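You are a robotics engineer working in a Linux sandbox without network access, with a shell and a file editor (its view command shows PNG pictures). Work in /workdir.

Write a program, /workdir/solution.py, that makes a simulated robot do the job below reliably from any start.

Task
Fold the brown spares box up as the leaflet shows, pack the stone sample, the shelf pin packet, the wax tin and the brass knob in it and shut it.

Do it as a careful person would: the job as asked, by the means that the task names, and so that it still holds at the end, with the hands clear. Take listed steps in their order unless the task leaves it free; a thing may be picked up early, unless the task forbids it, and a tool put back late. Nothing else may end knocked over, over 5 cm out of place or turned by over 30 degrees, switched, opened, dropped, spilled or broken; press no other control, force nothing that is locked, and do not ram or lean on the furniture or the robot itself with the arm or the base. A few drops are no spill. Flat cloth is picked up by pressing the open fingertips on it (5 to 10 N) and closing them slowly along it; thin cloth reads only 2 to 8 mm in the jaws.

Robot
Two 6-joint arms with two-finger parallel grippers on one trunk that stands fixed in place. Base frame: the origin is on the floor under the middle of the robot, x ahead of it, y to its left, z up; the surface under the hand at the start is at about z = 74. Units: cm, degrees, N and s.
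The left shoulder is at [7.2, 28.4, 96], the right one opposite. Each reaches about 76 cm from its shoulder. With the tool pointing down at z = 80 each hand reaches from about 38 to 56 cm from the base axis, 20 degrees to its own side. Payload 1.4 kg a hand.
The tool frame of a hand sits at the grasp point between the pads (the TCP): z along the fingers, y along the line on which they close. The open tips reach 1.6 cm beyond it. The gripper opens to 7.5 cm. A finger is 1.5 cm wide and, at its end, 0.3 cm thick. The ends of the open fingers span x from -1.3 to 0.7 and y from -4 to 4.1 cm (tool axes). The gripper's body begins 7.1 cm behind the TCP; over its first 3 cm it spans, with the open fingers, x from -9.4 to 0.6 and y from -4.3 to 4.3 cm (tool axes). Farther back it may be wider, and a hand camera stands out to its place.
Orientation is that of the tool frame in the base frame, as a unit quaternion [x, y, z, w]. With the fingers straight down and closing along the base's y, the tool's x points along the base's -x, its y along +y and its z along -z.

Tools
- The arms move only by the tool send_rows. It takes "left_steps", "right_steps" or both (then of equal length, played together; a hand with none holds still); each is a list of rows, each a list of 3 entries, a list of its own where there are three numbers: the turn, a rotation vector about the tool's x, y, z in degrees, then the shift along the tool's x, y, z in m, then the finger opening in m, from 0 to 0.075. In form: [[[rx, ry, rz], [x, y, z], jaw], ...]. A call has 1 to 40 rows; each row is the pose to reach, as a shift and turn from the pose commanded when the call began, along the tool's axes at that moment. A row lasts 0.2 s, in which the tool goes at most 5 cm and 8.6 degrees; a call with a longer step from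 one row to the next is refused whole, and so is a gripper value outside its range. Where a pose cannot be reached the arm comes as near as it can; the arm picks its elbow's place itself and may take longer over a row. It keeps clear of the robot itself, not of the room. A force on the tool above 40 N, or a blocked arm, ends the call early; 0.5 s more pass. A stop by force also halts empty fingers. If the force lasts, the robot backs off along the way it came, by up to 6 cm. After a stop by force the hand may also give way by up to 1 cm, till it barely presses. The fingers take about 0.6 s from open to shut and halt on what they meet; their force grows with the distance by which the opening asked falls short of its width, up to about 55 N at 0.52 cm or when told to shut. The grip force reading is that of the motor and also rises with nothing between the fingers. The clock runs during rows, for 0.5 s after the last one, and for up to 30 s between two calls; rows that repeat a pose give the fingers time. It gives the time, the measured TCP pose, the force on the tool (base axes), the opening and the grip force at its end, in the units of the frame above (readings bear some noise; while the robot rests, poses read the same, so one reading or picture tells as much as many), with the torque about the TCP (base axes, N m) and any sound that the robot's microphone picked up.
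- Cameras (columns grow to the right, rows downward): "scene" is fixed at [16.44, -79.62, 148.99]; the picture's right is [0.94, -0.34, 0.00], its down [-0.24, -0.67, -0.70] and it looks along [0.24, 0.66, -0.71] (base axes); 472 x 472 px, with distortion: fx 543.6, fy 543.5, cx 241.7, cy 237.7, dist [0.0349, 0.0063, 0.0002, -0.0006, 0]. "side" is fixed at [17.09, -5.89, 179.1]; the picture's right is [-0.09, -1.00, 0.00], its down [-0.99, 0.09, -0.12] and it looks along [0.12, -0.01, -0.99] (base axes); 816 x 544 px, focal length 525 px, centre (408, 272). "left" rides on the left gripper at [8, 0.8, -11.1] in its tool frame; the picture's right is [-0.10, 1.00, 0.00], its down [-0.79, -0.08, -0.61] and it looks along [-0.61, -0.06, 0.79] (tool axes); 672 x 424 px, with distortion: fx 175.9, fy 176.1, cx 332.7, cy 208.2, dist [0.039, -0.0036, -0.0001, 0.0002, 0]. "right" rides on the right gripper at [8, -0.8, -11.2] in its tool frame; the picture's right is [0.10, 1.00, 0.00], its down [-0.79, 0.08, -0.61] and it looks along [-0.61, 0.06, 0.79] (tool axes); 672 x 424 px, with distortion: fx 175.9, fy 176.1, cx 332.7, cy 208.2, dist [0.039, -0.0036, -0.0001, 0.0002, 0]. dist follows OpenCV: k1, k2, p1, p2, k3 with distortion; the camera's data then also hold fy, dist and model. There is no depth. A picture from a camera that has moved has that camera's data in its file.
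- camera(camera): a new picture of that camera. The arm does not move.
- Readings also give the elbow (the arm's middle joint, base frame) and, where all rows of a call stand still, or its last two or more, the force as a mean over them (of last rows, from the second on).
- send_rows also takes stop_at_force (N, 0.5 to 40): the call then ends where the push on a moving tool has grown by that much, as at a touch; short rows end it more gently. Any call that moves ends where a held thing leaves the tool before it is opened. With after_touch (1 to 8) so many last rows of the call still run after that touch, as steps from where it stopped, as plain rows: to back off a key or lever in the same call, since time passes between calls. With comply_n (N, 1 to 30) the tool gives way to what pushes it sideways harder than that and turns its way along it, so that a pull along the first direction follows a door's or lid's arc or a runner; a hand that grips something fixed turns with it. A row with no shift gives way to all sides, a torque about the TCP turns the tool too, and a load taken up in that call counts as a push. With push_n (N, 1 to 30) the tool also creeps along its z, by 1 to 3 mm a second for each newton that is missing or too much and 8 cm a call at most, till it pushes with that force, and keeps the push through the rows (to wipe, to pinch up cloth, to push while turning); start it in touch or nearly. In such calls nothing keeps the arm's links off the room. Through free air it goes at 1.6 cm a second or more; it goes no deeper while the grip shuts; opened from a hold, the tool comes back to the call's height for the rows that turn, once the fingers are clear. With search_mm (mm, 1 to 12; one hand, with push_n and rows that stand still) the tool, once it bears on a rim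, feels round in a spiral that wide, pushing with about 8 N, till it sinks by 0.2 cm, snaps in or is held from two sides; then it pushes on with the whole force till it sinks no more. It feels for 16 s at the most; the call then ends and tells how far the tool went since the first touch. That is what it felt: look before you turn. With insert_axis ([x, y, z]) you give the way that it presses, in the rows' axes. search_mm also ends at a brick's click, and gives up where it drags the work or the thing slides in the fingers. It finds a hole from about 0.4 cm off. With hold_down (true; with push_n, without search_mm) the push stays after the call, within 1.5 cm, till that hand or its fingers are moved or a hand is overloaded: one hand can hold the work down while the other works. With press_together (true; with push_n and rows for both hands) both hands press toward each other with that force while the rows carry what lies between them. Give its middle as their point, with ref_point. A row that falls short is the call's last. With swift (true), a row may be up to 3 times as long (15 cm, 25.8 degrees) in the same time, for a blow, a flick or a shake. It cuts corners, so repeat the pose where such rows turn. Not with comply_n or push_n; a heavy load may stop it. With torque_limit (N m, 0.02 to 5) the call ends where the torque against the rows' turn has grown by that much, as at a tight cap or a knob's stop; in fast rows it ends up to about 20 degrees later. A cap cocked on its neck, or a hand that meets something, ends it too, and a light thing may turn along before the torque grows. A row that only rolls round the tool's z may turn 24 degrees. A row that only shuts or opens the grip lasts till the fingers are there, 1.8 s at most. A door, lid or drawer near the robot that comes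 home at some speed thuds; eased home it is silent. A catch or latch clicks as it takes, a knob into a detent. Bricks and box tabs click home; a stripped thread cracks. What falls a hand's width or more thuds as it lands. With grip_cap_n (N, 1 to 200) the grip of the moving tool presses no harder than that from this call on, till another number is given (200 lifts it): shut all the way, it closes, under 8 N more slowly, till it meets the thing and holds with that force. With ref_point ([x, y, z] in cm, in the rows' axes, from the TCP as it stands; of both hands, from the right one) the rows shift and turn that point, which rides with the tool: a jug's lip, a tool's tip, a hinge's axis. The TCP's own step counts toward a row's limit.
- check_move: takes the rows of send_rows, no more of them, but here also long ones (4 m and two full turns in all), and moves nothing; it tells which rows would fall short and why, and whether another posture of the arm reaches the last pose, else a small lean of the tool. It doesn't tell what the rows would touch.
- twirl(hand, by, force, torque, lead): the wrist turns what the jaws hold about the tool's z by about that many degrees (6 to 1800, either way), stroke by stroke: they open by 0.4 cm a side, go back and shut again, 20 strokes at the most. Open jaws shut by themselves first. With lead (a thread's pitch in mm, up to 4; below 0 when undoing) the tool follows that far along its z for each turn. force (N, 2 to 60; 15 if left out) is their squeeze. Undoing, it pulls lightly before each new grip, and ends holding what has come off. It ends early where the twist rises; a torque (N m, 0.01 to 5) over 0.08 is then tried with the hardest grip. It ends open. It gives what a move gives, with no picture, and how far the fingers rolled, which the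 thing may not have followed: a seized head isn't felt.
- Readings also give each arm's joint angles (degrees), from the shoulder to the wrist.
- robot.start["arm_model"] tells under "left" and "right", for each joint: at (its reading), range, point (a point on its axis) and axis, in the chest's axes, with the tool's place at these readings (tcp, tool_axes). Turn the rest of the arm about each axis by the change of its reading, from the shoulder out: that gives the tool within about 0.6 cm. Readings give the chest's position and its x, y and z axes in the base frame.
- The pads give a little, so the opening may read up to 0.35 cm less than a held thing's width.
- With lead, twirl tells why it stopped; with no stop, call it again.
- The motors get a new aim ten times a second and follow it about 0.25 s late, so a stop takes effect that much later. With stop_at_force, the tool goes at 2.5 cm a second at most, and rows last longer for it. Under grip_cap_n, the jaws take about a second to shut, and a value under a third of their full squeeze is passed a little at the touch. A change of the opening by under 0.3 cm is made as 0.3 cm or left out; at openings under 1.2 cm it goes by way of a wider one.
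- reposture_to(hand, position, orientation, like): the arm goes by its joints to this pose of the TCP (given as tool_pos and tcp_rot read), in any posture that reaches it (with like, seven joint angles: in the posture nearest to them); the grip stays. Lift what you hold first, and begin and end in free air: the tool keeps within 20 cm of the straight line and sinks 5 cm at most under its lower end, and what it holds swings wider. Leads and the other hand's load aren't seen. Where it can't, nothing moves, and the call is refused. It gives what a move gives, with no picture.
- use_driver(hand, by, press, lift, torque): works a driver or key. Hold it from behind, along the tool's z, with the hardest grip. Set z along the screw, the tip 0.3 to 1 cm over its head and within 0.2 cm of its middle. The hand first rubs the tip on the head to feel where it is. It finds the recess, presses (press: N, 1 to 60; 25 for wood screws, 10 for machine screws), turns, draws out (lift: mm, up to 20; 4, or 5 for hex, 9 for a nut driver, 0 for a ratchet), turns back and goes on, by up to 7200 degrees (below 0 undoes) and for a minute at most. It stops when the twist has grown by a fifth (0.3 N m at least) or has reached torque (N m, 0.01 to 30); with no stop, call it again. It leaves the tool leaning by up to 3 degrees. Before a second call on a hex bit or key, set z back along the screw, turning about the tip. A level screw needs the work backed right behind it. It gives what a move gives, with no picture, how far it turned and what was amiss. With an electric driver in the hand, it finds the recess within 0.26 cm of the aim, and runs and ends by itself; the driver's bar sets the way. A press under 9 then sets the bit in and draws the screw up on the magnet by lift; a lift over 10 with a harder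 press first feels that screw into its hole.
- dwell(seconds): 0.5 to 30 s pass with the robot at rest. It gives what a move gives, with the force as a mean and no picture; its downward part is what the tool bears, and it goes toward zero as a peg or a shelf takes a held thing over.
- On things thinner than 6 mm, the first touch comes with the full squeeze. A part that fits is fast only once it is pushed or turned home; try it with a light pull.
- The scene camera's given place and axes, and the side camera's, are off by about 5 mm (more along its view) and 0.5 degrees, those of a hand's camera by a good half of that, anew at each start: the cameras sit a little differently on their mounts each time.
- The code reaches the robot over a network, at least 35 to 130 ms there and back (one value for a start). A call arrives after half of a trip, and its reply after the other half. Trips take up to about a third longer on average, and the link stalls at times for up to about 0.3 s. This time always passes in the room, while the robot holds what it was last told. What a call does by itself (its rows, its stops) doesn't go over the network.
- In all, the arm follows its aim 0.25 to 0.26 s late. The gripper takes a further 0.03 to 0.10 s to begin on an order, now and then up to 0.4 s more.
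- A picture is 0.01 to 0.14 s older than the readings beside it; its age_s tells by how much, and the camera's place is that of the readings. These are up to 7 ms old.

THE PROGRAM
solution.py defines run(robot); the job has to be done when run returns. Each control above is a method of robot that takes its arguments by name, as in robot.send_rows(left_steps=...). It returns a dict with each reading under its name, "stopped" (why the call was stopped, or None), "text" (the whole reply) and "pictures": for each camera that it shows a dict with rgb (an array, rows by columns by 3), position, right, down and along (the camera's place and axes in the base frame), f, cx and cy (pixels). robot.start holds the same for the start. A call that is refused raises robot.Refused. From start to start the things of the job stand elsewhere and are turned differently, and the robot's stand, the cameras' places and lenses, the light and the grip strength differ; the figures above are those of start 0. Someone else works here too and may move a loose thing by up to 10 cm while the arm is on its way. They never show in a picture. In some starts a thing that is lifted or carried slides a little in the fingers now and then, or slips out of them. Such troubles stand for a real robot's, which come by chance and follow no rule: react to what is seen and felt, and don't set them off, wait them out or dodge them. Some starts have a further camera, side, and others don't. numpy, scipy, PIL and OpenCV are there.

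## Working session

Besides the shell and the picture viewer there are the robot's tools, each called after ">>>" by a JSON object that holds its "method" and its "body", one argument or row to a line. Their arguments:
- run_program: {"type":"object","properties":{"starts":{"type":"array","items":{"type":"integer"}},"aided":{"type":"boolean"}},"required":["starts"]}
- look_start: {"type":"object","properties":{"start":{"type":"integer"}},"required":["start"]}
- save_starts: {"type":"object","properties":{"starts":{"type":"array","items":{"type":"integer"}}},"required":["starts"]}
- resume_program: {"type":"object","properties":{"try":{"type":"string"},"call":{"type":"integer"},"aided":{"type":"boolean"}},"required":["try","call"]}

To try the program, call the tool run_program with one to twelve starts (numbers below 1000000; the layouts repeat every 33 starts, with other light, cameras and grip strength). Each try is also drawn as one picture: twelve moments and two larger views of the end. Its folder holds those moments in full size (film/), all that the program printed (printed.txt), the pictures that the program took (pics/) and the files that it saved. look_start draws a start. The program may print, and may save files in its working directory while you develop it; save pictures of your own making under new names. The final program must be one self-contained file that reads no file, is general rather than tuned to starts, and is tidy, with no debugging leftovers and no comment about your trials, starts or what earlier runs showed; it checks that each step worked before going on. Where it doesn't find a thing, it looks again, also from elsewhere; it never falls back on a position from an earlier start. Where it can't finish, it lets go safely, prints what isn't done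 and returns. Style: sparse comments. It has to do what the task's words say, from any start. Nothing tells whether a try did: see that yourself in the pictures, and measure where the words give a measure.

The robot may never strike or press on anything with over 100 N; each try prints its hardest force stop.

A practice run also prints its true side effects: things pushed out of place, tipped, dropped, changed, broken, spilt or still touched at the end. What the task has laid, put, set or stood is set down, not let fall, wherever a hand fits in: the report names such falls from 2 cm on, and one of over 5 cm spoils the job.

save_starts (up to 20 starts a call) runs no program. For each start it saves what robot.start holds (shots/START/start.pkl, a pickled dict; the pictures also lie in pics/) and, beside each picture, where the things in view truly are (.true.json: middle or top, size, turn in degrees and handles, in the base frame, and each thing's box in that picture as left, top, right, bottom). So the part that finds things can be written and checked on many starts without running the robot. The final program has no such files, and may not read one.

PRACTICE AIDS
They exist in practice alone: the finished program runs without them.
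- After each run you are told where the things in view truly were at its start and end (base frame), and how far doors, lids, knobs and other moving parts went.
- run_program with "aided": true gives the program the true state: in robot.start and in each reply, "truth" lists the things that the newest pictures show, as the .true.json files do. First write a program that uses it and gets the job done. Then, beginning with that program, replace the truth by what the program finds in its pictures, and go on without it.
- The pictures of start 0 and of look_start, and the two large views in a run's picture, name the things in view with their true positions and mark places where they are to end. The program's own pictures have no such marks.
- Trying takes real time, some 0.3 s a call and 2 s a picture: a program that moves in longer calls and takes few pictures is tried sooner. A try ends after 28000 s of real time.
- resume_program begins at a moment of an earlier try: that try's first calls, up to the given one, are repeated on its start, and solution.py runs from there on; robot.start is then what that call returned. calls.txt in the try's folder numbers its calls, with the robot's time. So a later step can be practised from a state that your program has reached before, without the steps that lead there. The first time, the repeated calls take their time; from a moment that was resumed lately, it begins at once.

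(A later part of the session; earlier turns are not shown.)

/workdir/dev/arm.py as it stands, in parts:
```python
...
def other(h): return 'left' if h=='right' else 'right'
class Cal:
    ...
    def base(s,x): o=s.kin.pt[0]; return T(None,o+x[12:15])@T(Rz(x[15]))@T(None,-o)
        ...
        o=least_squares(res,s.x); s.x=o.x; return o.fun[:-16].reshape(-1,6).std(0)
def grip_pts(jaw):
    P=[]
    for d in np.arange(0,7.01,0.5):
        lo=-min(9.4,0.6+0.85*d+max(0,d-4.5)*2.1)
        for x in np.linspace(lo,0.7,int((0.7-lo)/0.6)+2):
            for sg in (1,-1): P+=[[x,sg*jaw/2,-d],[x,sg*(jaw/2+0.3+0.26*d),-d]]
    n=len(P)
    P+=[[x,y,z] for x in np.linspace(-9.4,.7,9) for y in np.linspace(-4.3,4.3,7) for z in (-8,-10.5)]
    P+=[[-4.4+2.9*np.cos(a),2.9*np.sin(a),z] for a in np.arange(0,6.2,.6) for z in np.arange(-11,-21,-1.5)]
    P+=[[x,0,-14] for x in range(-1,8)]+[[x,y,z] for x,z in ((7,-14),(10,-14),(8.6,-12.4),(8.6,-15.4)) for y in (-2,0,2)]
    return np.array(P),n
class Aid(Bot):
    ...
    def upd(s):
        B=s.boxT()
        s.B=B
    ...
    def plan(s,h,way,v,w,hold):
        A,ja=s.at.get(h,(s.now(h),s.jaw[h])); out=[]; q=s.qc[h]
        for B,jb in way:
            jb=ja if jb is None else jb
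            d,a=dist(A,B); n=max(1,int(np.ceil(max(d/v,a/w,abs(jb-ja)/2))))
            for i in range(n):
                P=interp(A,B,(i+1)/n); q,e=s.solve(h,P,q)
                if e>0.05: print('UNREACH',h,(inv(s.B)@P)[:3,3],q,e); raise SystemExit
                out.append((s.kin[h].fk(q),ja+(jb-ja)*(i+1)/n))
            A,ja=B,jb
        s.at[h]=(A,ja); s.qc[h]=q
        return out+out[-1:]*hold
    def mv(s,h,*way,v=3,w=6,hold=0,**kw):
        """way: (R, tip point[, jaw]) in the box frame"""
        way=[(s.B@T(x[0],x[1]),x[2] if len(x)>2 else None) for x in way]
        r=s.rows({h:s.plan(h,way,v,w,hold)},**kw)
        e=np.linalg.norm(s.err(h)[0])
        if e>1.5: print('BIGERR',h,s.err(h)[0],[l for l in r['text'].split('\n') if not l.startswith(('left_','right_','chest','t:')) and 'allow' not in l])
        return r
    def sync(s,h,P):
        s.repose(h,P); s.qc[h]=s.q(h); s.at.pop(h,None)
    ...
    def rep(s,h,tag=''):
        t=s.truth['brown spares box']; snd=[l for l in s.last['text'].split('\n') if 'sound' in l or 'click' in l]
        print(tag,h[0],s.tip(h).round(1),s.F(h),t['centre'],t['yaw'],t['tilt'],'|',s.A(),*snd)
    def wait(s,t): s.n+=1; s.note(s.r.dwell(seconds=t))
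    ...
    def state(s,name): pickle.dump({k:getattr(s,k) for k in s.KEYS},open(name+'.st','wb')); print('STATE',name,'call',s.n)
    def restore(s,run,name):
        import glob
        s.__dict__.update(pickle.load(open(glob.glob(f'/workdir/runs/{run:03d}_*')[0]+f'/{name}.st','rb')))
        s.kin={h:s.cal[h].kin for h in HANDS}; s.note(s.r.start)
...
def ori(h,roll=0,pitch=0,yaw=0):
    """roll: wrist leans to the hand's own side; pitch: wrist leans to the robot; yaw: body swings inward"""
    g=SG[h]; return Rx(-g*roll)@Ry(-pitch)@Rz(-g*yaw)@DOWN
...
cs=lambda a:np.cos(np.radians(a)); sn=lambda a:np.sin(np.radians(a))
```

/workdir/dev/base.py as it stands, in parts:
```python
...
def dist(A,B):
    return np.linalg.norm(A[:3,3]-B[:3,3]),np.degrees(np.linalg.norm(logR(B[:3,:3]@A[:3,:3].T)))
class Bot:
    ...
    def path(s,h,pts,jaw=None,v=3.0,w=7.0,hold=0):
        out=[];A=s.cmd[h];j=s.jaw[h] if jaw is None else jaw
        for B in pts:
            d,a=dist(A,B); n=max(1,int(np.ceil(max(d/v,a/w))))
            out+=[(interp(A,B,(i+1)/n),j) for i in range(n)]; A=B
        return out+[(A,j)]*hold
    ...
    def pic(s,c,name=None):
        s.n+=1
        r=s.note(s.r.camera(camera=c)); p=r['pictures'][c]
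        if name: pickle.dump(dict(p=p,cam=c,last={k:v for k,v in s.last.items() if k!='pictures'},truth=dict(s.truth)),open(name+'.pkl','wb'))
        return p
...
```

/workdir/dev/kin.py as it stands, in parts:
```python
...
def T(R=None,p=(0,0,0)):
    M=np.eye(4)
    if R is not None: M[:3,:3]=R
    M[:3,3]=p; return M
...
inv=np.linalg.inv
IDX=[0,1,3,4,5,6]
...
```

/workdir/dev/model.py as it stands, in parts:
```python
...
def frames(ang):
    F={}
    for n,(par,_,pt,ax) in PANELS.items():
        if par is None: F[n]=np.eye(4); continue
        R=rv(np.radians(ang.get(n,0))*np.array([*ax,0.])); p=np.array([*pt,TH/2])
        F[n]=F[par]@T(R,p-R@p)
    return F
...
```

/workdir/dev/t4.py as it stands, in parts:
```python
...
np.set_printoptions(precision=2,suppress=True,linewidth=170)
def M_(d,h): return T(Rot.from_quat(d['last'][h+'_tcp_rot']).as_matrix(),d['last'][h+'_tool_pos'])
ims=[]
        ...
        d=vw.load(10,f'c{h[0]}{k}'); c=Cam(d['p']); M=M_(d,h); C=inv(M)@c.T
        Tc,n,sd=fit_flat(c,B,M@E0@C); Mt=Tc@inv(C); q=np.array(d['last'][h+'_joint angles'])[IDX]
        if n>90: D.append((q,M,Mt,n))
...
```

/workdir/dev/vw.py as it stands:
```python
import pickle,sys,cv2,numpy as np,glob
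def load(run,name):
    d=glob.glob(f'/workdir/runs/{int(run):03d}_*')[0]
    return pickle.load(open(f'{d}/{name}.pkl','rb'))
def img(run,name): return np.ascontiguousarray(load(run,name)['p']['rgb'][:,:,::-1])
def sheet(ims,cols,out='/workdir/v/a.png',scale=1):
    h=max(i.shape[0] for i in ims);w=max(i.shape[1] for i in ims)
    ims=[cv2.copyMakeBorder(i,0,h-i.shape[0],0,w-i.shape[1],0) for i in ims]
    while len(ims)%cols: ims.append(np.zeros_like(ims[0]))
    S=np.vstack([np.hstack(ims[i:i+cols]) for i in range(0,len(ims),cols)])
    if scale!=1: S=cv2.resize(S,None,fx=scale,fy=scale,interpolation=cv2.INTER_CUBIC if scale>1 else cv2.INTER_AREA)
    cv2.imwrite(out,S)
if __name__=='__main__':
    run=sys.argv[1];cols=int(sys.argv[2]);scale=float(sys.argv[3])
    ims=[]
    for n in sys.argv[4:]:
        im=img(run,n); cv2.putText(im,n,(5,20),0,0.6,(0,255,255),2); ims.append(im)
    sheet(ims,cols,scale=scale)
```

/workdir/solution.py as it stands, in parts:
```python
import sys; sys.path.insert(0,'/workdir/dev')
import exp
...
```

View /workdir/v/a.png

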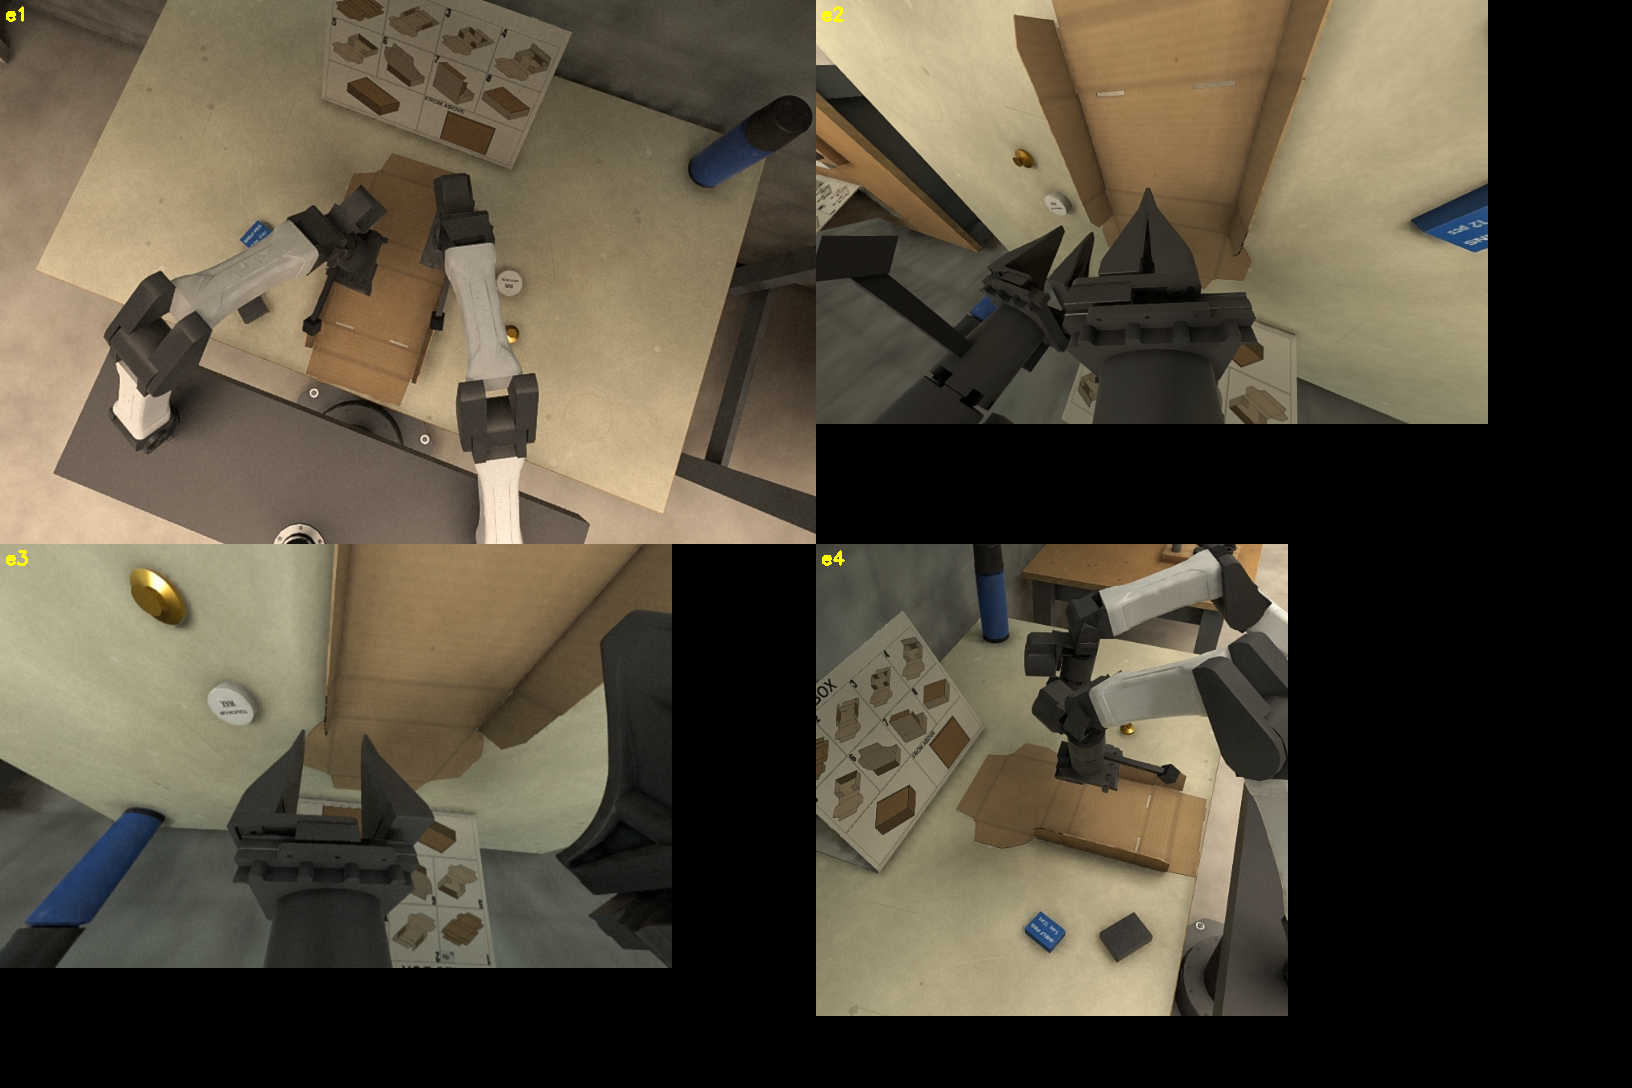

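```bash
cd /workdir; cat >> dev/steps.py <<'EOF'
LR={'left':'L','right':'R'}
def grasp(z,wide,p):
    z=np.array(z,float); z/=np.linalg.norm(z); x=-np.array(wide,float); x-=z*(x@z); x/=np.linalg.norm(x)
    return T(np.c_[x,np.cross(z,x),z],p)
def on(panel,G,jaw=None,back=0,**ang):
    P=frames(ang)[panel]@G@T(None,[0,0,-back]); return (P[:3,:3],P[:3,3],jaw)
def grab_side(b,h,x=-1,s=84):
    g=SG[h]; n='s'+LR[h]; G=grasp((0,-g,0),(1,0,0),(x,g*12.8,.08)); a={n:s}
    b.mv(h,on(n,G,4,7,**a)); b.mv(h,on(n,G,4,**a),on(n,G,0,**a),hold=3,v=2,grip_cap_n=20); b.rep(h,'grab')
def let_go(b,h,jaw=3,up=7):
    P=inv(b.B)@b.at[h][0]; Q=P@T(None,[0,0,-up]); b.mv(h,(P[:3,:3],P[:3,3],jaw),(P[:3,:3],P[:3,3],jaw),(Q[:3,:3],Q[:3,3],jaw))
def ear(b,h,e,a0,top,wait):
    g=SG[h]; n=('fe' if e<0 else 'be')+LR[h]; G=grasp((0,-g,0),(e,0,0),(e*9.4,g*13.3,.08))
    f=lambda a,j=None,back=0:on(n,G,j,back,**{n:a,'s'+LR[h]:84})
    if e<0:
        R,p,_=f(90,4,8); b.mv(h,(R,p,4))
    b.mv(h,f(a0,5,6)); b.mv(h,f(a0,5),f(a0,0),hold=3,v=2,grip_cap_n=20); b.rep(h,'grip')
    b.mv(h,*[f(a) for a in np.linspace(a0,top,int((top-a0)/7.5)+1)[1:]],w=8); b.rep(h,'top'); b.wait(wait); b.pic(h,f'ear{h[0]}{e}')
    b.mv(h,*[f(a) for a in np.linspace(top,85,9)[1:]],w=8); let_go(b,h,2.5); b.rep(h,'rest')
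EOF
cat > dev/exp.py <<'EOF'
from steps import *
def run(robot):
    b=Aid(robot); b.restore(11,'sides')
    for h in ('left','right'):
        o=other(h); b.mv(h,(ori(h),(0,SG[h]*16,12))); b.upd(); grab_side(b,o); b.upd()
        ear(b,h,1,0,138,20 if h=='left' else 5); ear(b,h,-1,30,150,5 if h=='left' else 20)
        let_go(b,o,4)
    b.mv('right',(ori('right'),(0,-16,12)))
    b.pic('side','e1'); b.pic('left','e2'); b.pic('right','e3'); b.pic('scene','e4')
    b.state('ears')
EOF
cat > dev/dry.py <<'EOF'
# dry run of exp.run on an ideal robot: checks reach only
import sys,pickle,numpy as np
sys.path.insert(0,'/workdir/dev')
import arm,base
from kin import *
class Fake:
    def __init__(s): s.start=pickle.load(open('/workdir/shots/23/start.pkl','rb'))
def patch():
    A=arm.Aid
    def rows(s,paths,**kw):
        s.t=getattr(s,'t',0)+0.2*max(len(p) for p in paths.values())+.5
        for h,p in paths.items():
            C=s.cmd[h]
            for P,j in p:
                d,a=base.dist(C,P); C=P
                if d>5 or a>8.6: print('STEP',h,d,a)
            s.cmd[h]=P; s.jaw[h]=j
        return dict(stopped=None,text='')
    A.rows=rows; A.meas=lambda s,h:s.cmd[h] if hasattr(s,'cmd') else T(Rot.from_quat(s.last[h+'_tcp_rot']).as_matrix(),s.last[h+'_tool_pos'])
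    A.q=lambda s,h:s.qc[h] if hasattr(s,'qc') else np.array(s.last[h+'_joint angles'])[IDX]
    A.rep=lambda s,h,tag='':print(tag,h,s.qc[h].round(),end='\n') if '-v' in sys.argv else None
    A.pic=lambda *a,**k:None; A.wait=lambda *a:None; A.state=lambda *a:None
patch()
import exp
exp.run(Fake()); print('dry ok')
EOF
python3 dev/dry.py -v; python3 -c "
import pickle
s=pickle.load(open('shots/23/start.pkl','rb'));print(s['arm_model']['left']['range'])"
```

```text
grab right [31. 41. 94. 38. 86. 29.]
grip left [17. 61. 56. 64. 85. 18.]
top left [  29.   40.   96.   45.   86. -108.]
rest left [ 27.  47.  65.  68.  86. -57.]
grip left [  42.   18.  131.   30.   87. -107.]
top left [ 29.  35. 104.  41.  86.   0.]
rest left [ 39.  20. 108.  51.  86. -55.]
grab left [22. 40. 98. 43. 85. 23.]
grip right [25. 64. 50. 60. 86. 23.]
top right [  38.   42.   91.   40.   86. -103.]
rest right [ 35.  50.  58.  65.  86. -52.]
grip right [  51.   21.  126.   25.   87. -101.]
top right [38. 37. 99. 36. 86.  6.]
rest right [ 48.  23. 103.  46.  87. -50.]
dry ok
[[-148.0, 173.0], [-88.0, 118.0], [0.0, 0.0], [2.0, 175.0], [-88.0, 88.0], [2.0, 178.0], [-118.0, 118.0]]
```

>>> {"method": "resume_program", "body": {
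  "try": "011_start23",
  "call": 46,
  "aided": true
}}

```text
start 23: the program ran to its end; ended at 288 s after 43 calls; force stops 0; side effects: none; picture: runs/012_start23/film.png
truly, at the start (base frame, cm): brown spares box middle [39.1, 3.3, 74.1], turned -87.0 degrees; stone sample middle [30.2, 27.3, 74.9], turned 141.0 degrees; brown spares box inside top [39.2, 3.3, 74.2], turned -87.0 degrees; shelf pin packet middle [42.7, 30.9, 74.9], turned -20.0 degrees; wax tin middle [51.6, -18.9, 74.9], turned -76.0 degrees; brass knob middle [42.5, -22.5, 75.0], turned 91.0 degrees; brown spares box left side middle [38.5, 16.0, 74.1], turned to 0.0 degrees (shut 90.0, open 0.0); brown spares box left front ear middle [28.9, 15.5, 74.1], turned to -0.0 degrees (shut 90.0, open 0.0); brown spares box left back ear middle [48.0, 16.4, 74.1], turned to 0.0 degrees (shut 90.0, open 0.0); brown spares box front wall middle [29.5, 2.9, 74.1], turned to -0.0 degrees (shut 90.0, open 0.0); brown spares box wall top middle [26.7, 2.7, 74.1], turned to -0.0 degrees (shut 90.0, open 0.0); brown spares box back wall middle [48.7, 3.7, 74.1], turned to -0.0 degrees (shut 90.0, open 0.0); brown spares box inner wall middle [23.9, 2.6, 74.1], turned to -0.0 degrees (shut 90.0, open 0.0); brown spares box left lid wing middle [57.7, 15.9, 74.1], turned to 0.0 degrees (shut 90.0, open 0.0); brown spares box lid middle [57.9, 4.1, 74.1], turned to 0.0 degrees (shut 90.0, open 0.0); brown spares box right side middle [39.7, -9.4, 74.1], turned to 0.0 degrees (shut 90.0, open 0.0)
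truly, at the end (base frame, cm): brown spares box middle [38.7, 3.2, 74.1], turned -88.0 degrees; stone sample middle [30.2, 27.3, 74.9], turned 141.0 degrees; brown spares box inside top [38.8, 3.2, 74.2], turned -88.0 degrees; shelf pin packet middle [42.7, 30.9, 74.9], turned -20.0 degrees; wax tin middle [51.6, -18.9, 74.9], turned -76.0 degrees; brass knob middle [42.5, -22.5, 75.0], turned 91.0 degrees; brown spares box left side middle [38.3, 13.9, 76.6], turned to 76.3 degrees (shut 90.0, open 0.0); brown spares box left front ear middle [31.5, 10.8, 77.3], turned to 85.6 degrees (shut 90.0, open 0.0); brown spares box left back ear middle [45.5, 11.5, 77.3], turned to 82.2 degrees (shut 90.0, open 0.0); brown spares box right side middle [39.1, -7.5, 76.7], turned to 78.1 degrees (shut 90.0, open 0.0); brown spares box right back ear middle [46.2, -4.5, 77.2], turned to 79.6 degrees (shut 90.0, open 0.0); brown spares box right front ear middle [32.1, -4.9, 77.2], turned to 86.3 degrees (shut 90.0, open 0.0); brown spares box front wall middle [29.1, 2.8, 74.1], turned to 0.2 degrees (shut 90.0, open 0.0); brown spares box back wall middle [48.3, 3.5, 74.1], turned to -0.0 degrees (shut 90.0, open 0.0); brown spares box wall top middle [26.3, 2.7, 74.1], turned to -0.0 degrees (shut 90.0, open 0.0); brown spares box inner wall middle [23.5, 2.6, 74.1], turned to -0.0 degrees (shut 90.0, open 0.0)
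truly, parts that move: brown spares box left side turns from 90 (shut) to 0 (open) degrees: 0 at the start, 0 to 127.9 on the way, 76.3 at the end; brown spares box left front ear turns from 90 (shut) to 0 (open) degrees: -0 at the start, -0 to 148 on the way, 85.6 at the end; brown spares box left back ear turns from 90 (shut) to 0 (open) degrees: 0 at the start, 0 to 138.1 on the way, 82.2 at the end; brown spares box front wall turns from 90 (shut) to 0 (open) degrees: -0 at the start, -0 to 0.2 on the way, 0.2 at the end; brown spares box wall top turns from 90 (shut) to 0 (open) degrees: -0 at the start, -0 to -0 on the way, -0 at the end; brown spares box back wall turns from 90 (shut) to 0 (open) degrees: -0 at the start, -0.3 to -0 on the way, -0 at the end; brown spares box inner wall turns from 90 (shut) to 0 (open) degrees: -0 at the start, -0 to -0 on the way, -0 at the end; brown spares box left lid wing turns from 90 (shut) to 0 (open) degrees: 0 at the start, 0 to 0 on the way, 0 at the end
grab r [ -1.  -10.3   2.9] [-1. -1.  1.] [39.2, 3.1, 74.1] -87.0 0 | LS:75 RS:84
grip l [ 9.6 10.4  3.4] [-5.  2.  0.] [39.1, 3.1, 74.1] -87.0 0 | LS:84 RS:83
top l [4.6 8.5 3.5] [ 1. -2.  5.] [39.1, 3.1, 74.1] -87.0 0 | LS:85 LBE:137 RS:83
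rest l [ 7.2  8.2 10.1] [ 1. -1. -2.] [39.2, 3.1, 74.1] -88.0 0 | LS:76 LBE:82 RS:83
grip l [-9.   9.   3.4] [-1.  1.  1.] [39.3, 3.1, 74.1] -88.0 0 | LS:83 LFE:30 LBE:82 RS:84
top l [-4.3  9.1  3.4] [ 1. -0. -1.] [39.1, 3.3, 74.1] -87.0 0 | LS:82 LFE:147 LBE:82 RS:83
rest l [-6.8  8.2 10.2] [ 1.  1. -2.] [39.0, 3.2, 74.1] -87.0 0 | LS:76 LFE:86 LBE:82 RS:83
grab l [-1.  10.4  2.8] [ 1. -1.  1.] [38.9, 3.3, 74.1] -88.0 0 | LS:84 LFE:86 LBE:82 RS:77
grip r [  9.4 -10.4   3.4] [-6. -3.  0.] [38.9, 3.2, 74.2] -87.0 1 | LS:84 LFE:86 LBE:82 RS:83 RBE:-1
top r [ 4.8 -8.7  3.5] [2. 2. 2.] [38.7, 3.2, 74.1] -88.0 0 | LS:84 LFE:86 LBE:82 RS:85 RBE:137
rest r [ 7.2 -8.3 10.2] [ 1.  1. -2.] [38.8, 3.2, 74.1] -87.0 0 | LS:84 LFE:86 LBE:82 RS:78 RBE:80
grip r [-9.1 -9.1  3.5] [-1. -1.  0.] [38.9, 3.2, 74.1] -87.0 0 | LS:84 LFE:86 LBE:82 RS:84 RFE:31 RBE:80
top r [-4.4 -9.2  3.5] [-3. -2.  0.] [38.8, 3.1, 74.2] -88.0 0 | LS:84 LFE:86 LBE:82 RS:83 RFE:148 RBE:80
rest r [-6.9 -8.1 10.3] [-0.  1. -1.] [38.7, 3.2, 74.1] -88.0 0 | LS:84 LFE:86 LBE:82 RS:78 RFE:86 RBE:80
STATE ears call 89
```

```bash
cd /workdir
cat >> dev/steps.py <<'EOF'
def about(R,p): p=np.array(p,float); return T(R,p-R@p)
def side_pose(h,x,s,D=np.eye(4)):
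    g=SG[h]; n='s'+LR[h]; P=D@frames({n:s})[n]@grasp((0,-g,0),(1,0,0),(x,g*12.8,.08)); return (P[:3,:3],P[:3,3],0)
def front(b,h):
    g=SG[h]; o=other(h); R=ori(h,50,10)
    grab_side(b,o,2,86); b.upd()
    b.mv(o,side_pose(o,2,86,about(Ry(12),(6.95,0,0))),w=4); b.rep(o,'tilt')
    b.mv(h,(R,(-14,g*14,9),0),(R,(-14,g*12.5,1.2)),(R,(-14,g*8.3,1.2))); b.rep(h,'under')
    b.mv(o,side_pose(o,2,88),w=4); b.rep(o,'down')
    b.mv(h,*[(R,(-7.6-7*cs(a),g*8.3,.3+7*sn(a))) for a in range(15,91,10)],(R,(-7.3,g*8.3,7.5))); b.rep(h,'up'); b.pic('scene','f1'); b.wait(3)
    b.mv(h,(R,(-11,g*10,7)),(R,(-14,g*14,8))); b.rep(h,'rest')
    b.state('front')
def roll(b,h):
    g=SG[h]; R=ori(h,10,0,90); Y=g*3.5
    def f(x,z,xo=None):
        jaw=0 if xo is None else x-xo
        return (R,(x-jaw/2,Y,z),jaw)
    b.mv(h,(R,(-15.5,g*9,13),0),f(-15.5,7.3)); b.rep(h,'behind')
    b.mv(h,f(-9,8.5),f(-6.8,9.1),v=1.5); b.rep(h,'vertical')
    arc=lambda a,xo=None,r=3.9:f(-6.7+r*sn(a),5.4+r*cs(a),xo)
    b.mv(h,arc(15),arc(30),arc(45),v=1); b.rep(h,'45')
    b.mv(h,arc(60,-6),arc(75,-8),arc(90,-8.5),v=1); b.rep(h,'90'); b.pic('scene','f2')
    b.mv(h,arc(105,-8.3),arc(120,-7.6),arc(135,-7.2),v=1); b.rep(h,'135'); b.pic(h,'f3')
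    b.mv(h,arc(150,-7.1),arc(165,-7.05),v=1,hold=2); b.rep(h,'165')
    b.mv(h,(R,(-6.7,Y,1.6),0),hold=3,grip_cap_n=25); b.rep(h,'pinch'); print(b.last['text'][-600:])
    let_go(b,h,3,9); b.rep(h,'free')
EOF
cat > dev/exp.py <<'EOF'
from steps import *
def run(robot):
    b=Aid(robot); b.restore(12,'ears'); b.upd()
    b.mv('left',(ori('left'),(-6,18,12)))
    front(b,'left'); roll(b,'left')
    let_go(b,'right',4); b.rep('right','end')
    b.pic('side','e1'); b.pic('left','e2'); b.pic('right','e3'); b.pic('scene','e4')
    b.state('rolled')
EOF
python3 dev/dry.py -v
```

```text
grab right [30. 46. 84. 43. 88. 29.]
tilt right [28. 59. 61. 65. 82. 26.]
under left [ 13.  31. 158. -35.  47.  30.]
down right [31. 47. 83. 45. 89. 30.]
up left [ 10.  19. 141.  -3.  46.  25.]
rest left [ -2.   6. 154.   9.  42.   9.]
behind left [ 54.  16. 122.  37.  85. -36.]
vertical left [ 43.  25. 104.  47.  84. -47.]
45 left [ 40.  30.  99.  48.  83. -50.]
90 left [ 42.  31. 105.  41.  84. -48.]
135 left [ 41.  34. 107.  36.  84. -48.]
165 left [ 42.  34. 109.  33.  84. -47.]
pinch left [ 43.  34. 110.  32.  84. -47.]
_force: [-0.1, 0.0, 0.4]
left_wrist_torque: [0.01, -0.02, -0.02]
left_gripper_width: 7.49
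left_grip_force: 0.0
left_joint angles: [22.3, 22.5, 0.0, 83.9, 73.2, 89.6, 21.7]
left_elbow: [17.2, 25.37, 120.4]
right_tool_pos: [27.42, -44.23, 98.42]
right_tcp_rot: [0.004, 1.0, 0.0, -0.006]
right_force: [0.2, -0.2, 0.5]
right_wrist_torque: [0.01, 0.02, 0.03]
right_gripper_width: 7.49
right_grip_force: 0.1
right_joint angles: [-28.7, 5.4, 0.0, 98.0, 77.1, 90.4, -28.2]
right_elbow: [9.89, -32.19, 122.3]
chest position: [0.01, -0.01, 95.98]
chest axes: [[1.0, 0.0, 0.0], [0.0, 1.0, 0.0], [0.0, 0.0, 1.0]]
free left [ 41.  22. 105.  49.  83. -49.]
end right [31. 41. 76. 57. 89. 30.]
dry ok
```

>>> {"method": "resume_program", "body": {
  "try": "012_start23",
  "call": 89,
  "aided": true
}}

```text
start 23: the program ran to its end; ended at 327 s after 25 calls; force stops 0; side effects: none; picture: runs/013_start23/film.png
truly, at the start (base frame, cm): brown spares box middle [39.1, 3.3, 74.1], turned -87.0 degrees; stone sample middle [30.2, 27.3, 74.9], turned 141.0 degrees; brown spares box inside top [39.2, 3.3, 74.2], turned -87.0 degrees; shelf pin packet middle [42.7, 30.9, 74.9], turned -20.0 degrees; wax tin middle [51.6, -18.9, 74.9], turned -76.0 degrees; brass knob middle [42.5, -22.5, 75.0], turned 91.0 degrees; brown spares box left side middle [38.5, 16.0, 74.1], turned to 0.0 degrees (shut 90.0, open 0.0); brown spares box left front ear middle [28.9, 15.5, 74.1], turned to -0.0 degrees (shut 90.0, open 0.0); brown spares box left back ear middle [48.0, 16.4, 74.1], turned to 0.0 degrees (shut 90.0, open 0.0); brown spares box front wall middle [29.5, 2.9, 74.1], turned to -0.0 degrees (shut 90.0, open 0.0); brown spares box wall top middle [26.7, 2.7, 74.1], turned to -0.0 degrees (shut 90.0, open 0.0); brown spares box back wall middle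 [48.7, 3.7, 74.1], turned to -0.0 degrees (shut 90.0, open 0.0); brown spares box inner wall middle [23.9, 2.6, 74.1], turned to -0.0 degrees (shut 90.0, open 0.0); brown spares box left lid wing middle [57.7, 15.9, 74.1], turned to 0.0 degrees (shut 90.0, open 0.0); brown spares box lid middle [57.9, 4.1, 74.1], turned to 0.0 degrees (shut 90.0, open 0.0); brown spares box right side middle [39.7, -9.4, 74.1], turned to 0.0 degrees (shut 90.0, open 0.0)
truly, at the end (base frame, cm): brown spares box middle [38.5, 3.1, 74.1], turned -88.0 degrees; stone sample middle [30.2, 27.3, 74.9], turned 141.0 degrees; brown spares box inside top [38.6, 3.1, 74.2], turned -88.0 degrees; shelf pin packet middle [42.7, 30.9, 74.9], turned -20.0 degrees; wax tin middle [51.6, -18.9, 74.9], turned -76.0 degrees; brass knob middle [42.5, -22.5, 75.0], turned 91.0 degrees; brown spares box right side middle [38.9, -7.5, 76.7], turned to 78.1 degrees (shut 90.0, open 0.0); brown spares box right back ear middle [46.0, -4.5, 77.2], turned to 79.4 degrees (shut 90.0, open 0.0); brown spares box right front ear middle [31.8, -4.9, 77.2], turned to 86.3 degrees (shut 90.0, open 0.0); brown spares box left front ear middle [31.2, 10.8, 77.3], turned to 85.6 degrees (shut 90.0, open 0.0); brown spares box left side middle [38.1, 13.9, 76.6], turned to 75.9 degrees (shut 90.0, open 0.0); brown spares box back wall middle [48.0, 3.5, 74.1], turned to 0.0 degrees (shut 90.0, open 0.0); brown spares box front wall middle [28.9, 2.8, 74.1], turned to 0.1 degrees (shut 90.0, open 0.0); brown spares box left back ear middle [45.3, 11.4, 77.3], turned to 82.1 degrees (shut 90.0, open 0.0); brown spares box right lid wing middle [58.0, -7.9, 74.1], turned to 0.2 degrees (shut 90.0, open 0.0); brown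 spares box wall top middle [26.1, 2.7, 74.1], turned to -0.0 degrees (shut 90.0, open 0.0)
truly, parts that move: brown spares box left side turns from 90 (shut) to 0 (open) degrees: 0 at the start, 0 to 84.8 on the way, 75.9 at the end; brown spares box left front ear turns from 90 (shut) to 0 (open) degrees: -0 at the start, -0 to 148 on the way, 85.6 at the end; brown spares box left back ear turns from 90 (shut) to 0 (open) degrees: 0 at the start, 0 to 138.1 on the way, 82.1 at the end; brown spares box front wall turns from 90 (shut) to 0 (open) degrees: -0 at the start, -0 to 0.2 on the way, 0.1 at the end; brown spares box wall top turns from 90 (shut) to 0 (open) degrees: -0 at the start, -0 to -0 on the way, -0 at the end; brown spares box back wall turns from 90 (shut) to 0 (open) degrees: -0 at the start, -0.3 to 9.7 on the way, 0 at the end; brown spares box inner wall turns from 90 (shut) to 0 (open) degrees: -0 at the start, -0 to -0 on the way, -0 at the end; brown spares box left lid wing turns from 90 (shut) to 0 (open) degrees: 0 at the start, 0 to 0 on the way, 0 at the end
3  13.7   6.3] [-1.  1.  1.] [39.8, 3.6, 75.3] -89.0 10 | LS:76 LFE:86 LBE:82 BW:10 RS:86 RFE:86 RBE:80
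down r [  1.8 -10.1   3. ] [3. 1. 4.] [38.4, 3.1, 74.2] -88.0 1 | LS:76 LFE:86 LBE:82 BW:1 RS:87 RFE:86 RBE:79
BIGERR left [-0.12  5.21  5.44] []
up l [-7.2 13.7 12.7] [-2. -1.  0.] [38.4, 3.1, 74.1] -88.0 0 | LS:76 LFE:86 LBE:82 RS:87 RFE:86 RBE:79
BIGERR left [0.71 4.53 5.11] ["left hand out of reach, approached as far as the arm can: row 4 (row 4: the arm would meet the robot's body; short by 0.8 cm and 0.0 degrees)"]
rest l [-13.1  18.8  12.8] [ 2. -4. -2.] [38.4, 3.1, 74.1] -88.0 0 | LS:76 LFE:86 LBE:82 RS:87 RFE:86 RBE:79
STATE front call 99
BIGERR left [-0.15  4.64  5.6 ] []
behind l [-15.4   8.2  12.9] [ 0. -0.  2.] [38.5, 3.1, 74.1] -88.0 0 | LS:76 LFE:86 LBE:82 RS:87 RFE:86 RBE:79
BIGERR left [0.44 4.38 5.47] []
vertical l [-6.1  8.  14.6] [-2.  1. -2.] [38.5, 3.1, 74.1] -88.0 0 | LS:76 LFE:86 LBE:82 RS:87 RFE:86 RBE:79
BIGERR left [0.07 4.61 5.48] []
45 l [-3.7  8.2 13.6] [-4.  2.  0.] [38.5, 3.1, 74.1] -88.0 0 | LS:76 LFE:86 LBE:82 RS:87 RFE:86 RBE:79
BIGERR left [0.19 4.52 5.56] []
90 l [-5.2  8.1 11. ] [ 1. -1.  1.] [38.5, 3.1, 74.1] -88.0 0 | LS:76 LFE:86 LBE:82 RS:87 RFE:86 RBE:79
BIGERR left [0.24 4.48 5.52] []
135 l [-5.1  8.1  8.2] [ 1. -0.  1.] [38.5, 3.1, 74.1] -88.0 0 | LS:76 LFE:86 LBE:82 RS:87 RFE:86 RBE:79
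BIGERR left [0.19 4.49 5.46] []
165 l [-6.   8.1  7.1] [ 2. -1. -1.] [38.5, 3.1, 74.1] -88.0 0 | LS:76 LFE:86 LBE:82 RS:87 RFE:86 RBE:79
BIGERR left [0.2  4.51 5.36] []
pinch l [-6.3  8.1  7. ] [ 2. -2. -0.] [38.5, 3.1, 74.1] -88.0 0 | LS:76 LFE:86 LBE:82 RS:87 RFE:86 RBE:79
14.2
left_joint angles: [36.7, 22.7, 0.0, 113.1, 41.7, 82.7, -53.8]
left_elbow: [15.81, 22.69, 120.4]
right_tool_pos: [40.87, -6.08, 78.84]
right_tcp_rot: [-0.017, 0.999, 0.03, 0.033]
right_force: [0.7, -0.5, 2.3]
right_mean force: [0.73, 0.35, 2.4]
right_wrist_torque: [0.03, -0.06, 0.05]
right_gripper_width: 0.12
right_grip_force: 37.3
right_joint angles: [31.1, 46.8, 0.0, 82.8, 45.3, 88.9, 29.3]
right_elbow: [24.21, -19.01, 114.1]
left joints allow a turn about the tool's z of: [60.0, -180.0]
chest position: [0.01, -0.01, 95.98]
chest axes: [[1.0, 0.0, 0.0], [0.0, 1.0, 0.0], [0.0, 0.0, 1.0]]
BIGERR left [0.64 4.25 5.17] []
free l [-5.8  9.4 15.7] [-1. -0. -2.] [38.5, 3.1, 74.1] -88.0 0 | LS:76 LFE:86 LBE:82 RS:87 RFE:86 RBE:79
end r [  2.2 -10.1   9.5] [ 1. -0. -2.] [38.5, 3.1, 74.1] -88.0 0 | LS:76 LFE:86 LBE:82 RS:78 RFE:86 RBE:79
STATE rolled call 114
```

```bash
cd /workdir; head -c 1500 runs/013_start23/printed.txt; python3 - <<'EOF'
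import cv2,glob
fs=sorted(glob.glob('runs/013_start23/film/*'));print(fs)
EOF
python3 dev/vw.py 13 2 1 f1 e1
```

```text
grab r [  2.  -10.2   3. ] [ 0. -3.  2.] [38.7, 3.1, 74.1] -88.0 0 | LS:76 LFE:86 LBE:82 RS:86 RFE:86 RBE:80
tilt r [ 3.9 -9.8  3.6] [-2. -1.  3.] [40.3, 3.8, 75.1] -89.0 8 | LS:76 LFE:86 LBE:82 BW:8 RS:86 RFE:86 RBE:80
BIGERR left [-0.56  5.14  5.4 ] ["left hand out of reach, approached as far as the arm can: row 11 (row 11: the arm would meet the robot's body; short by 2.8 cm and 0.0 degrees)"]
under l [-14.3  13.7   6.3] [-1.  1.  1.] [39.8, 3.6, 75.3] -89.0 10 | LS:76 LFE:86 LBE:82 BW:10 RS:86 RFE:86 RBE:80
down r [  1.8 -10.1   3. ] [3. 1. 4.] [38.4, 3.1, 74.2] -88.0 1 | LS:76 LFE:86 LBE:82 BW:1 RS:87 RFE:86 RBE:79
BIGERR left [-0.12  5.21  5.44] []
up l [-7.2 13.7 12.7] [-2. -1.  0.] [38.4, 3.1, 74.1] -88.0 0 | LS:76 LFE:86 LBE:82 RS:87 RFE:86 RBE:79
BIGERR left [0.71 4.53 5.11] ["left hand out of reach, approached as far as the arm can: row 4 (row 4: the arm would meet the robot's body; short by 0.8 cm and 0.0 degrees)"]
rest l [-13.1  18.8  12.8] [ 2. -4. -2.] [38.4, 3.1, 74.1] -88.0 0 | LS:76 LFE:86 LBE:82 RS:87 RFE:86 RBE:79
STATE front call 99
BIGERR left [-0.15  4.64  5.6 ] []
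behind l [-15.4   8.2  12.9] [ 0. -0.  2.] [38.5, 3.1, 74.1] -88.0 0 | LS:76 LFE:86 LBE:82 RS:87 RFE:86 RBE:79
BIGERR left [0.44 4.38 5.47] []
vertical l [-6.1  8.  14.6] [-2.  1. -2.] [38.5, 3.1, 74.1] -88.0 0 | LS:76 LFE:86 LBE:82 RS:87 RFE:86 RBE:79
BIGERR left [0.07 4.61 5.48] []
45 l [-3.7  8.2 13.6] [-4.  2.  0.] [38.5, 3.1, 74.1] -88.0 0 | LS:76 LFE:86 LBE:82 RS:87 RFE:86 RBE:79
BIGER['runs/013_start23/film/00_138s.png', 'runs/013_start23/film/01_148s.png', 'runs/013_start23/film/02_180s.png', 'runs/013_start23/film/03_193s.png', 'runs/013_start23/film/04_207s.png', 'runs/013_start23/film/05_220s.png', 'runs/013_start23/film/06_251s.png', 'runs/013_start23/film/07_276s.png', 'runs/013_start23/film/08_288s.png', 'runs/013_start23/film/09_302s.png', 'runs/013_start23/film/10_327s.png', 'runs/013_start23/film/11_327s.png']
```

View /workdir/v/a.png

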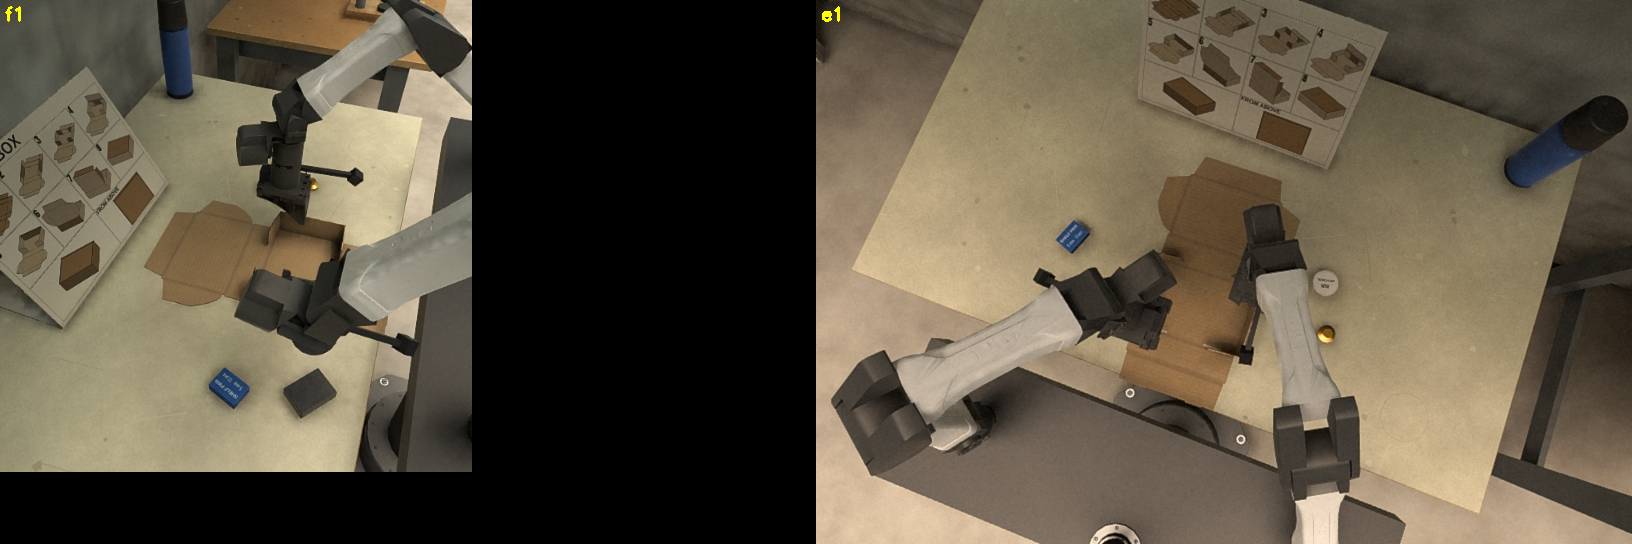

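```bash
cd /workdir; python3 - <<'EOF'
import re
s=open('dev/arm.py').read()
s=s.replace("""                out.append((s.kin[h].fk(q),ja""","""                W=grip_pts(jb)[0]@P[:3,:3].T+P[:3,3]
                if ((W[:,0]<16)&(W[:,2]<91)&(W[:,2]>83)).any(): print('PLATFORM',h,(inv(s.B)@P)[:3,3],W[:,0].min())
                if W[:,2].min()<73.3: print('TABLE',h,(inv(s.B)@P)[:3,3],W[:,2].min())
                out.append((s.kin[h].fk(q),ja""")
s=s.replace("""        return r
    def sync""","""        if 'out of reach' in r['text'] or r['stopped']: print('ABORT',[l for l in r['text'].split('\\n') if 'reach' in l]); s.pic('scene','abort'); raise SystemExit
        return r
    def sync""")
s=s.replace("def grip_pts(jaw):","import functools\n@functools.lru_cache(None)\ndef grip_pts(jaw):")
s=s.replace("'sound' in l or 'click' in l","'sound' in l or 'click' in l or 'heard' in l")
open('dev/arm.py','w').write(s)
s=open('dev/steps.py').read()
s=s[:s.index('def side_pose')]+'''def side_pose(h,x,s,D=np.eye(4),pitch=0,jaw=0,back=0):
    g=SG[h]; n='s'+LR[h]; P=D@frames({n:s})[n]@grasp((sn(pitch),-g*cs(pitch),0),(1,0,0),(x,g*12.6,.08))@T(None,[0,0,-back]); return (P[:3,:3],P[:3,3],jaw)
def front(b,o,top=55):
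    f=lambda a=0,**k:side_pose(o,0,86,about(Ry(-a),(-6.95,0,0)),-10,**k)
    b.mv(o,f(jaw=4,back=7)); b.mv(o,f(jaw=4),f(),hold=3,v=2,grip_cap_n=30); b.rep(o,'grab'); b.upd()
    b.mv(o,*[f(a) for a in range(5,top+1,5)]); b.wait(3); b.rep(o,'tip'); b.pic('scene','f1')
    b.mv(o,*[f(a) for a in range(top,-1,-5)],hold=2); b.rep(o,'down'); b.upd()
    b.state('front')
'''+s[s.index('def roll(b,h)'):]
s=s.replace("""    b.mv(h,(R,(-15.5,g*9,13),0),f(-15.5,7.3)); b.rep(h,'behind')
    b.mv(h,f(-9,8.5),f(-6.8,9.1),v=1.5); b.rep(h,'vertical')""","""    b.mv(h,(R,(-12,g*12,13),0),f(-18,11),f(-18,3.2)); b.rep(h,'behind')
    b.mv(h,*[f(-7.6-10.2*cs(a),10.8*sn(a)-1.8) for a in range(30,91,10)],f(-6.8,9.1),v=1.5); b.rep(h,'vertical')""")
s=s.replace("print(b.last['text'][-600:])","print([l for l in b.last['text'].split('\\n') if not l.startswith(('left_','right_','chest'))],b.last[h+'_gripper_width'])")
open('dev/steps.py','w').write(s)
EOF
cat > dev/exp.py <<'EOF'
from steps import *
def run(robot):
    b=Aid(robot); b.restore(12,'ears'); b.upd()
    b.mv('left',(ori('left'),(-4,20,14)))
    front(b,'right'); roll(b,'left')
    let_go(b,'right',4); b.rep('right','end')
    b.pic('side','e1'); b.pic('left','e2'); b.pic('right','e3'); b.pic('scene','e4')
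    b.state('rolled')
EOF
python3 dev/dry.py -v
```

```text
grab right [30. 52. 77. 54. 83. 28.]
tip right [ 52.   8. 143. -11. 121.  39.]
down right [30. 52. 77. 54. 83. 28.]
behind left [ 58.  19. 129.  26.  86. -32.]
vertical left [ 43.  25. 104.  47.  84. -47.]
45 left [ 40.  30.  99.  48.  83. -50.]
90 left [ 42.  31. 105.  41.  84. -48.]
135 left [ 41.  34. 107.  36.  84. -48.]
165 left [ 42.  34. 109.  33.  84. -47.]
pinch left [ 43.  34. 110.  32.  84. -47.]
['t: 0.0'] 7.49
free left [ 41.  22. 105.  49.  83. -49.]
end right [29. 49. 66. 68. 83. 26.]
dry ok
```

>>> {"method": "resume_program", "body": {
  "try": "012_start23",
  "call": 89,
  "aided": true
}}

```text
start 23: the program ran to its end; ended at 318 s after 14 calls; force stops 1, the hardest at 46 N; side effects: spares inner is still touched; spares right side is still touched; picture: runs/014_start23/film.png
truly, at the start (base frame, cm): brown spares box middle [39.1, 3.3, 74.1], turned -87.0 degrees; stone sample middle [30.2, 27.3, 74.9], turned 141.0 degrees; brown spares box inside top [39.2, 3.3, 74.2], turned -87.0 degrees; shelf pin packet middle [42.7, 30.9, 74.9], turned -20.0 degrees; wax tin middle [51.6, -18.9, 74.9], turned -76.0 degrees; brass knob middle [42.5, -22.5, 75.0], turned 91.0 degrees; brown spares box left side middle [38.5, 16.0, 74.1], turned to 0.0 degrees (shut 90.0, open 0.0); brown spares box left front ear middle [28.9, 15.5, 74.1], turned to -0.0 degrees (shut 90.0, open 0.0); brown spares box left back ear middle [48.0, 16.4, 74.1], turned to 0.0 degrees (shut 90.0, open 0.0); brown spares box front wall middle [29.5, 2.9, 74.1], turned to -0.0 degrees (shut 90.0, open 0.0); brown spares box wall top middle [26.7, 2.7, 74.1], turned to -0.0 degrees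 (shut 90.0, open 0.0); brown spares box back wall middle [48.7, 3.7, 74.1], turned to -0.0 degrees (shut 90.0, open 0.0); brown spares box inner wall middle [23.9, 2.6, 74.1], turned to -0.0 degrees (shut 90.0, open 0.0); brown spares box left lid wing middle [57.7, 15.9, 74.1], turned to 0.0 degrees (shut 90.0, open 0.0); brown spares box lid middle [57.9, 4.1, 74.1], turned to 0.0 degrees (shut 90.0, open 0.0); brown spares box right side middle [39.7, -9.4, 74.1], turned to 0.0 degrees (shut 90.0, open 0.0)
truly, at the end (base frame, cm): brown spares box middle [39.9, 3.9, 74.1], turned -90.0 degrees; stone sample middle [30.2, 27.3, 74.9], turned 141.0 degrees; brown spares box inside top [40.0, 3.9, 74.2], turned -90.0 degrees; shelf pin packet middle [42.7, 30.9, 74.9], turned -20.0 degrees; wax tin middle [51.6, -18.9, 74.9], turned -76.0 degrees; brass knob middle [42.5, -22.5, 75.0], turned 91.0 degrees; brown spares box right side middle [39.9, -6.5, 76.7], turned to 84.3 degrees (shut 90.0, open 0.0); brown spares box wall top middle [33.4, 3.9, 79.5], turned to 41.8 degrees (shut 90.0, open 0.0); brown spares box inner wall middle [36.1, 3.9, 79.6], turned to 46.7 degrees (shut 90.0, open 0.0); brown spares box left front ear middle [34.4, 11.6, 76.9], turned to 115.2 degrees (shut 90.0, open 0.0); brown spares box front wall middle [33.1, 3.9, 76.7], turned to 93.0 degrees (shut 90.0, open 0.0); brown spares box right front ear middle [34.6, -4.0, 76.9], turned to 119.4 degrees (shut 90.0, open 0.0); brown spares box right back ear middle [47.1, -3.8, 76.9], turned to 79.6 degrees (shut 90.0, open 0.0); brown spares box left side middle [39.9, 14.3, 76.7], turned to 83.8 degrees (shut 90.0, open 0.0); brown spares box left back ear middle [47.0, 11.5,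 77.0], turned to 82.1 degrees (shut 90.0, open 0.0); brown spares box back wall middle [49.5, 3.9, 74.1], turned to 0.0 degrees (shut 90.0, open 0.0)
truly, parts that move: brown spares box left side turns from 90 (shut) to 0 (open) degrees: 0 at the start, 0 to 83.8 on the way, 83.8 at the end; brown spares box left front ear turns from 90 (shut) to 0 (open) degrees: -0 at the start, -0 to 116.3 on the way, 115.2 at the end; brown spares box left back ear turns from 90 (shut) to 0 (open) degrees: 0 at the start, 0 to 82.2 on the way, 82.1 at the end; brown spares box front wall turns from 90 (shut) to 0 (open) degrees: -0 at the start, -0 to 93.6 on the way, 93 at the end; brown spares box wall top turns from 90 (shut) to 0 (open) degrees: -0 at the start, -0 to 60.6 on the way, 41.8 at the end; brown spares box back wall turns from 90 (shut) to 0 (open) degrees: -0 at the start, -2 to 1.4 on the way, 0 at the end; brown spares box inner wall turns from 90 (shut) to 0 (open) degrees: -0 at the start, -0 to 46.7 on the way, 46.7 at the end; brown spares box left lid wing turns from 90 (shut) to 0 (open) degrees: 0 at the start, 0 to 0.4 on the way, 0.4 at the end
grab r [ -0.  -10.3   2.7] [ 1. -1.  2.] [38.7, 3.2, 74.1] -88.0 0 | LS:76 LFE:86 LBE:82 RS:86 RFE:86 RBE:80
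tip r [ -5.3 -10.4   7.1] [-0. -2.  2.] [34.6, 2.8, 78.8] -86.0 43 | LS:76 LFE:86 LBE:82 FW:42 WT:1 BW:-2 IW:1 RS:87 RFE:86 RBE:80
down r [ 0.9 -9.9  2.7] [-3. -1.  6.] [39.5, 3.8, 74.3] -88.0 1 | LS:76 LFE:85 LBE:82 FW:20 WT:1 BW:1 IW:1 RS:85 RFE:86 RBE:80
STATE front call 96
behind l [-18.3   4.    3.4] [-1. -1.  1.] [39.5, 3.8, 74.2] -88.0 1 | LS:76 LFE:85 LBE:82 FW:20 WT:1 BW:1 IW:1 RS:85 RFE:86 RBE:80
vertical l [-7.1  3.5  9.1] [-5.  2.  1.] [39.8, 3.8, 74.1] -89.0 0 | LS:76 LFE:86 LBE:82 FW:79 WT:14 IW:7 RS:85 RFE:88 RBE:80
45 l [-4.5  3.6  8.3] [-4.  1.  2.] [39.8, 3.8, 74.1] -89.0 0 | LS:76 LFE:98 LBE:82 FW:92 WT:22 IW:13 RS:85 RFE:111 RBE:80
90 l [-5.3  3.6  5.9] [-0.  1. 10.] [39.9, 3.9, 74.1] -90.0 0 | LS:83 LFE:116 LBE:82 FW:94 WT:61 IW:18 RS:84 RFE:126 RBE:80
STOP stopped in row 4 (left hand): the force on the tool passed its limit at 46 N (the readings are from after the stop); the commanded pose is now the measured one
ABORT []
```

```bash
cd /workdir; python3 dev/vw.py 14 3 1 f1 f2 abort
```

```text
(no output)
```

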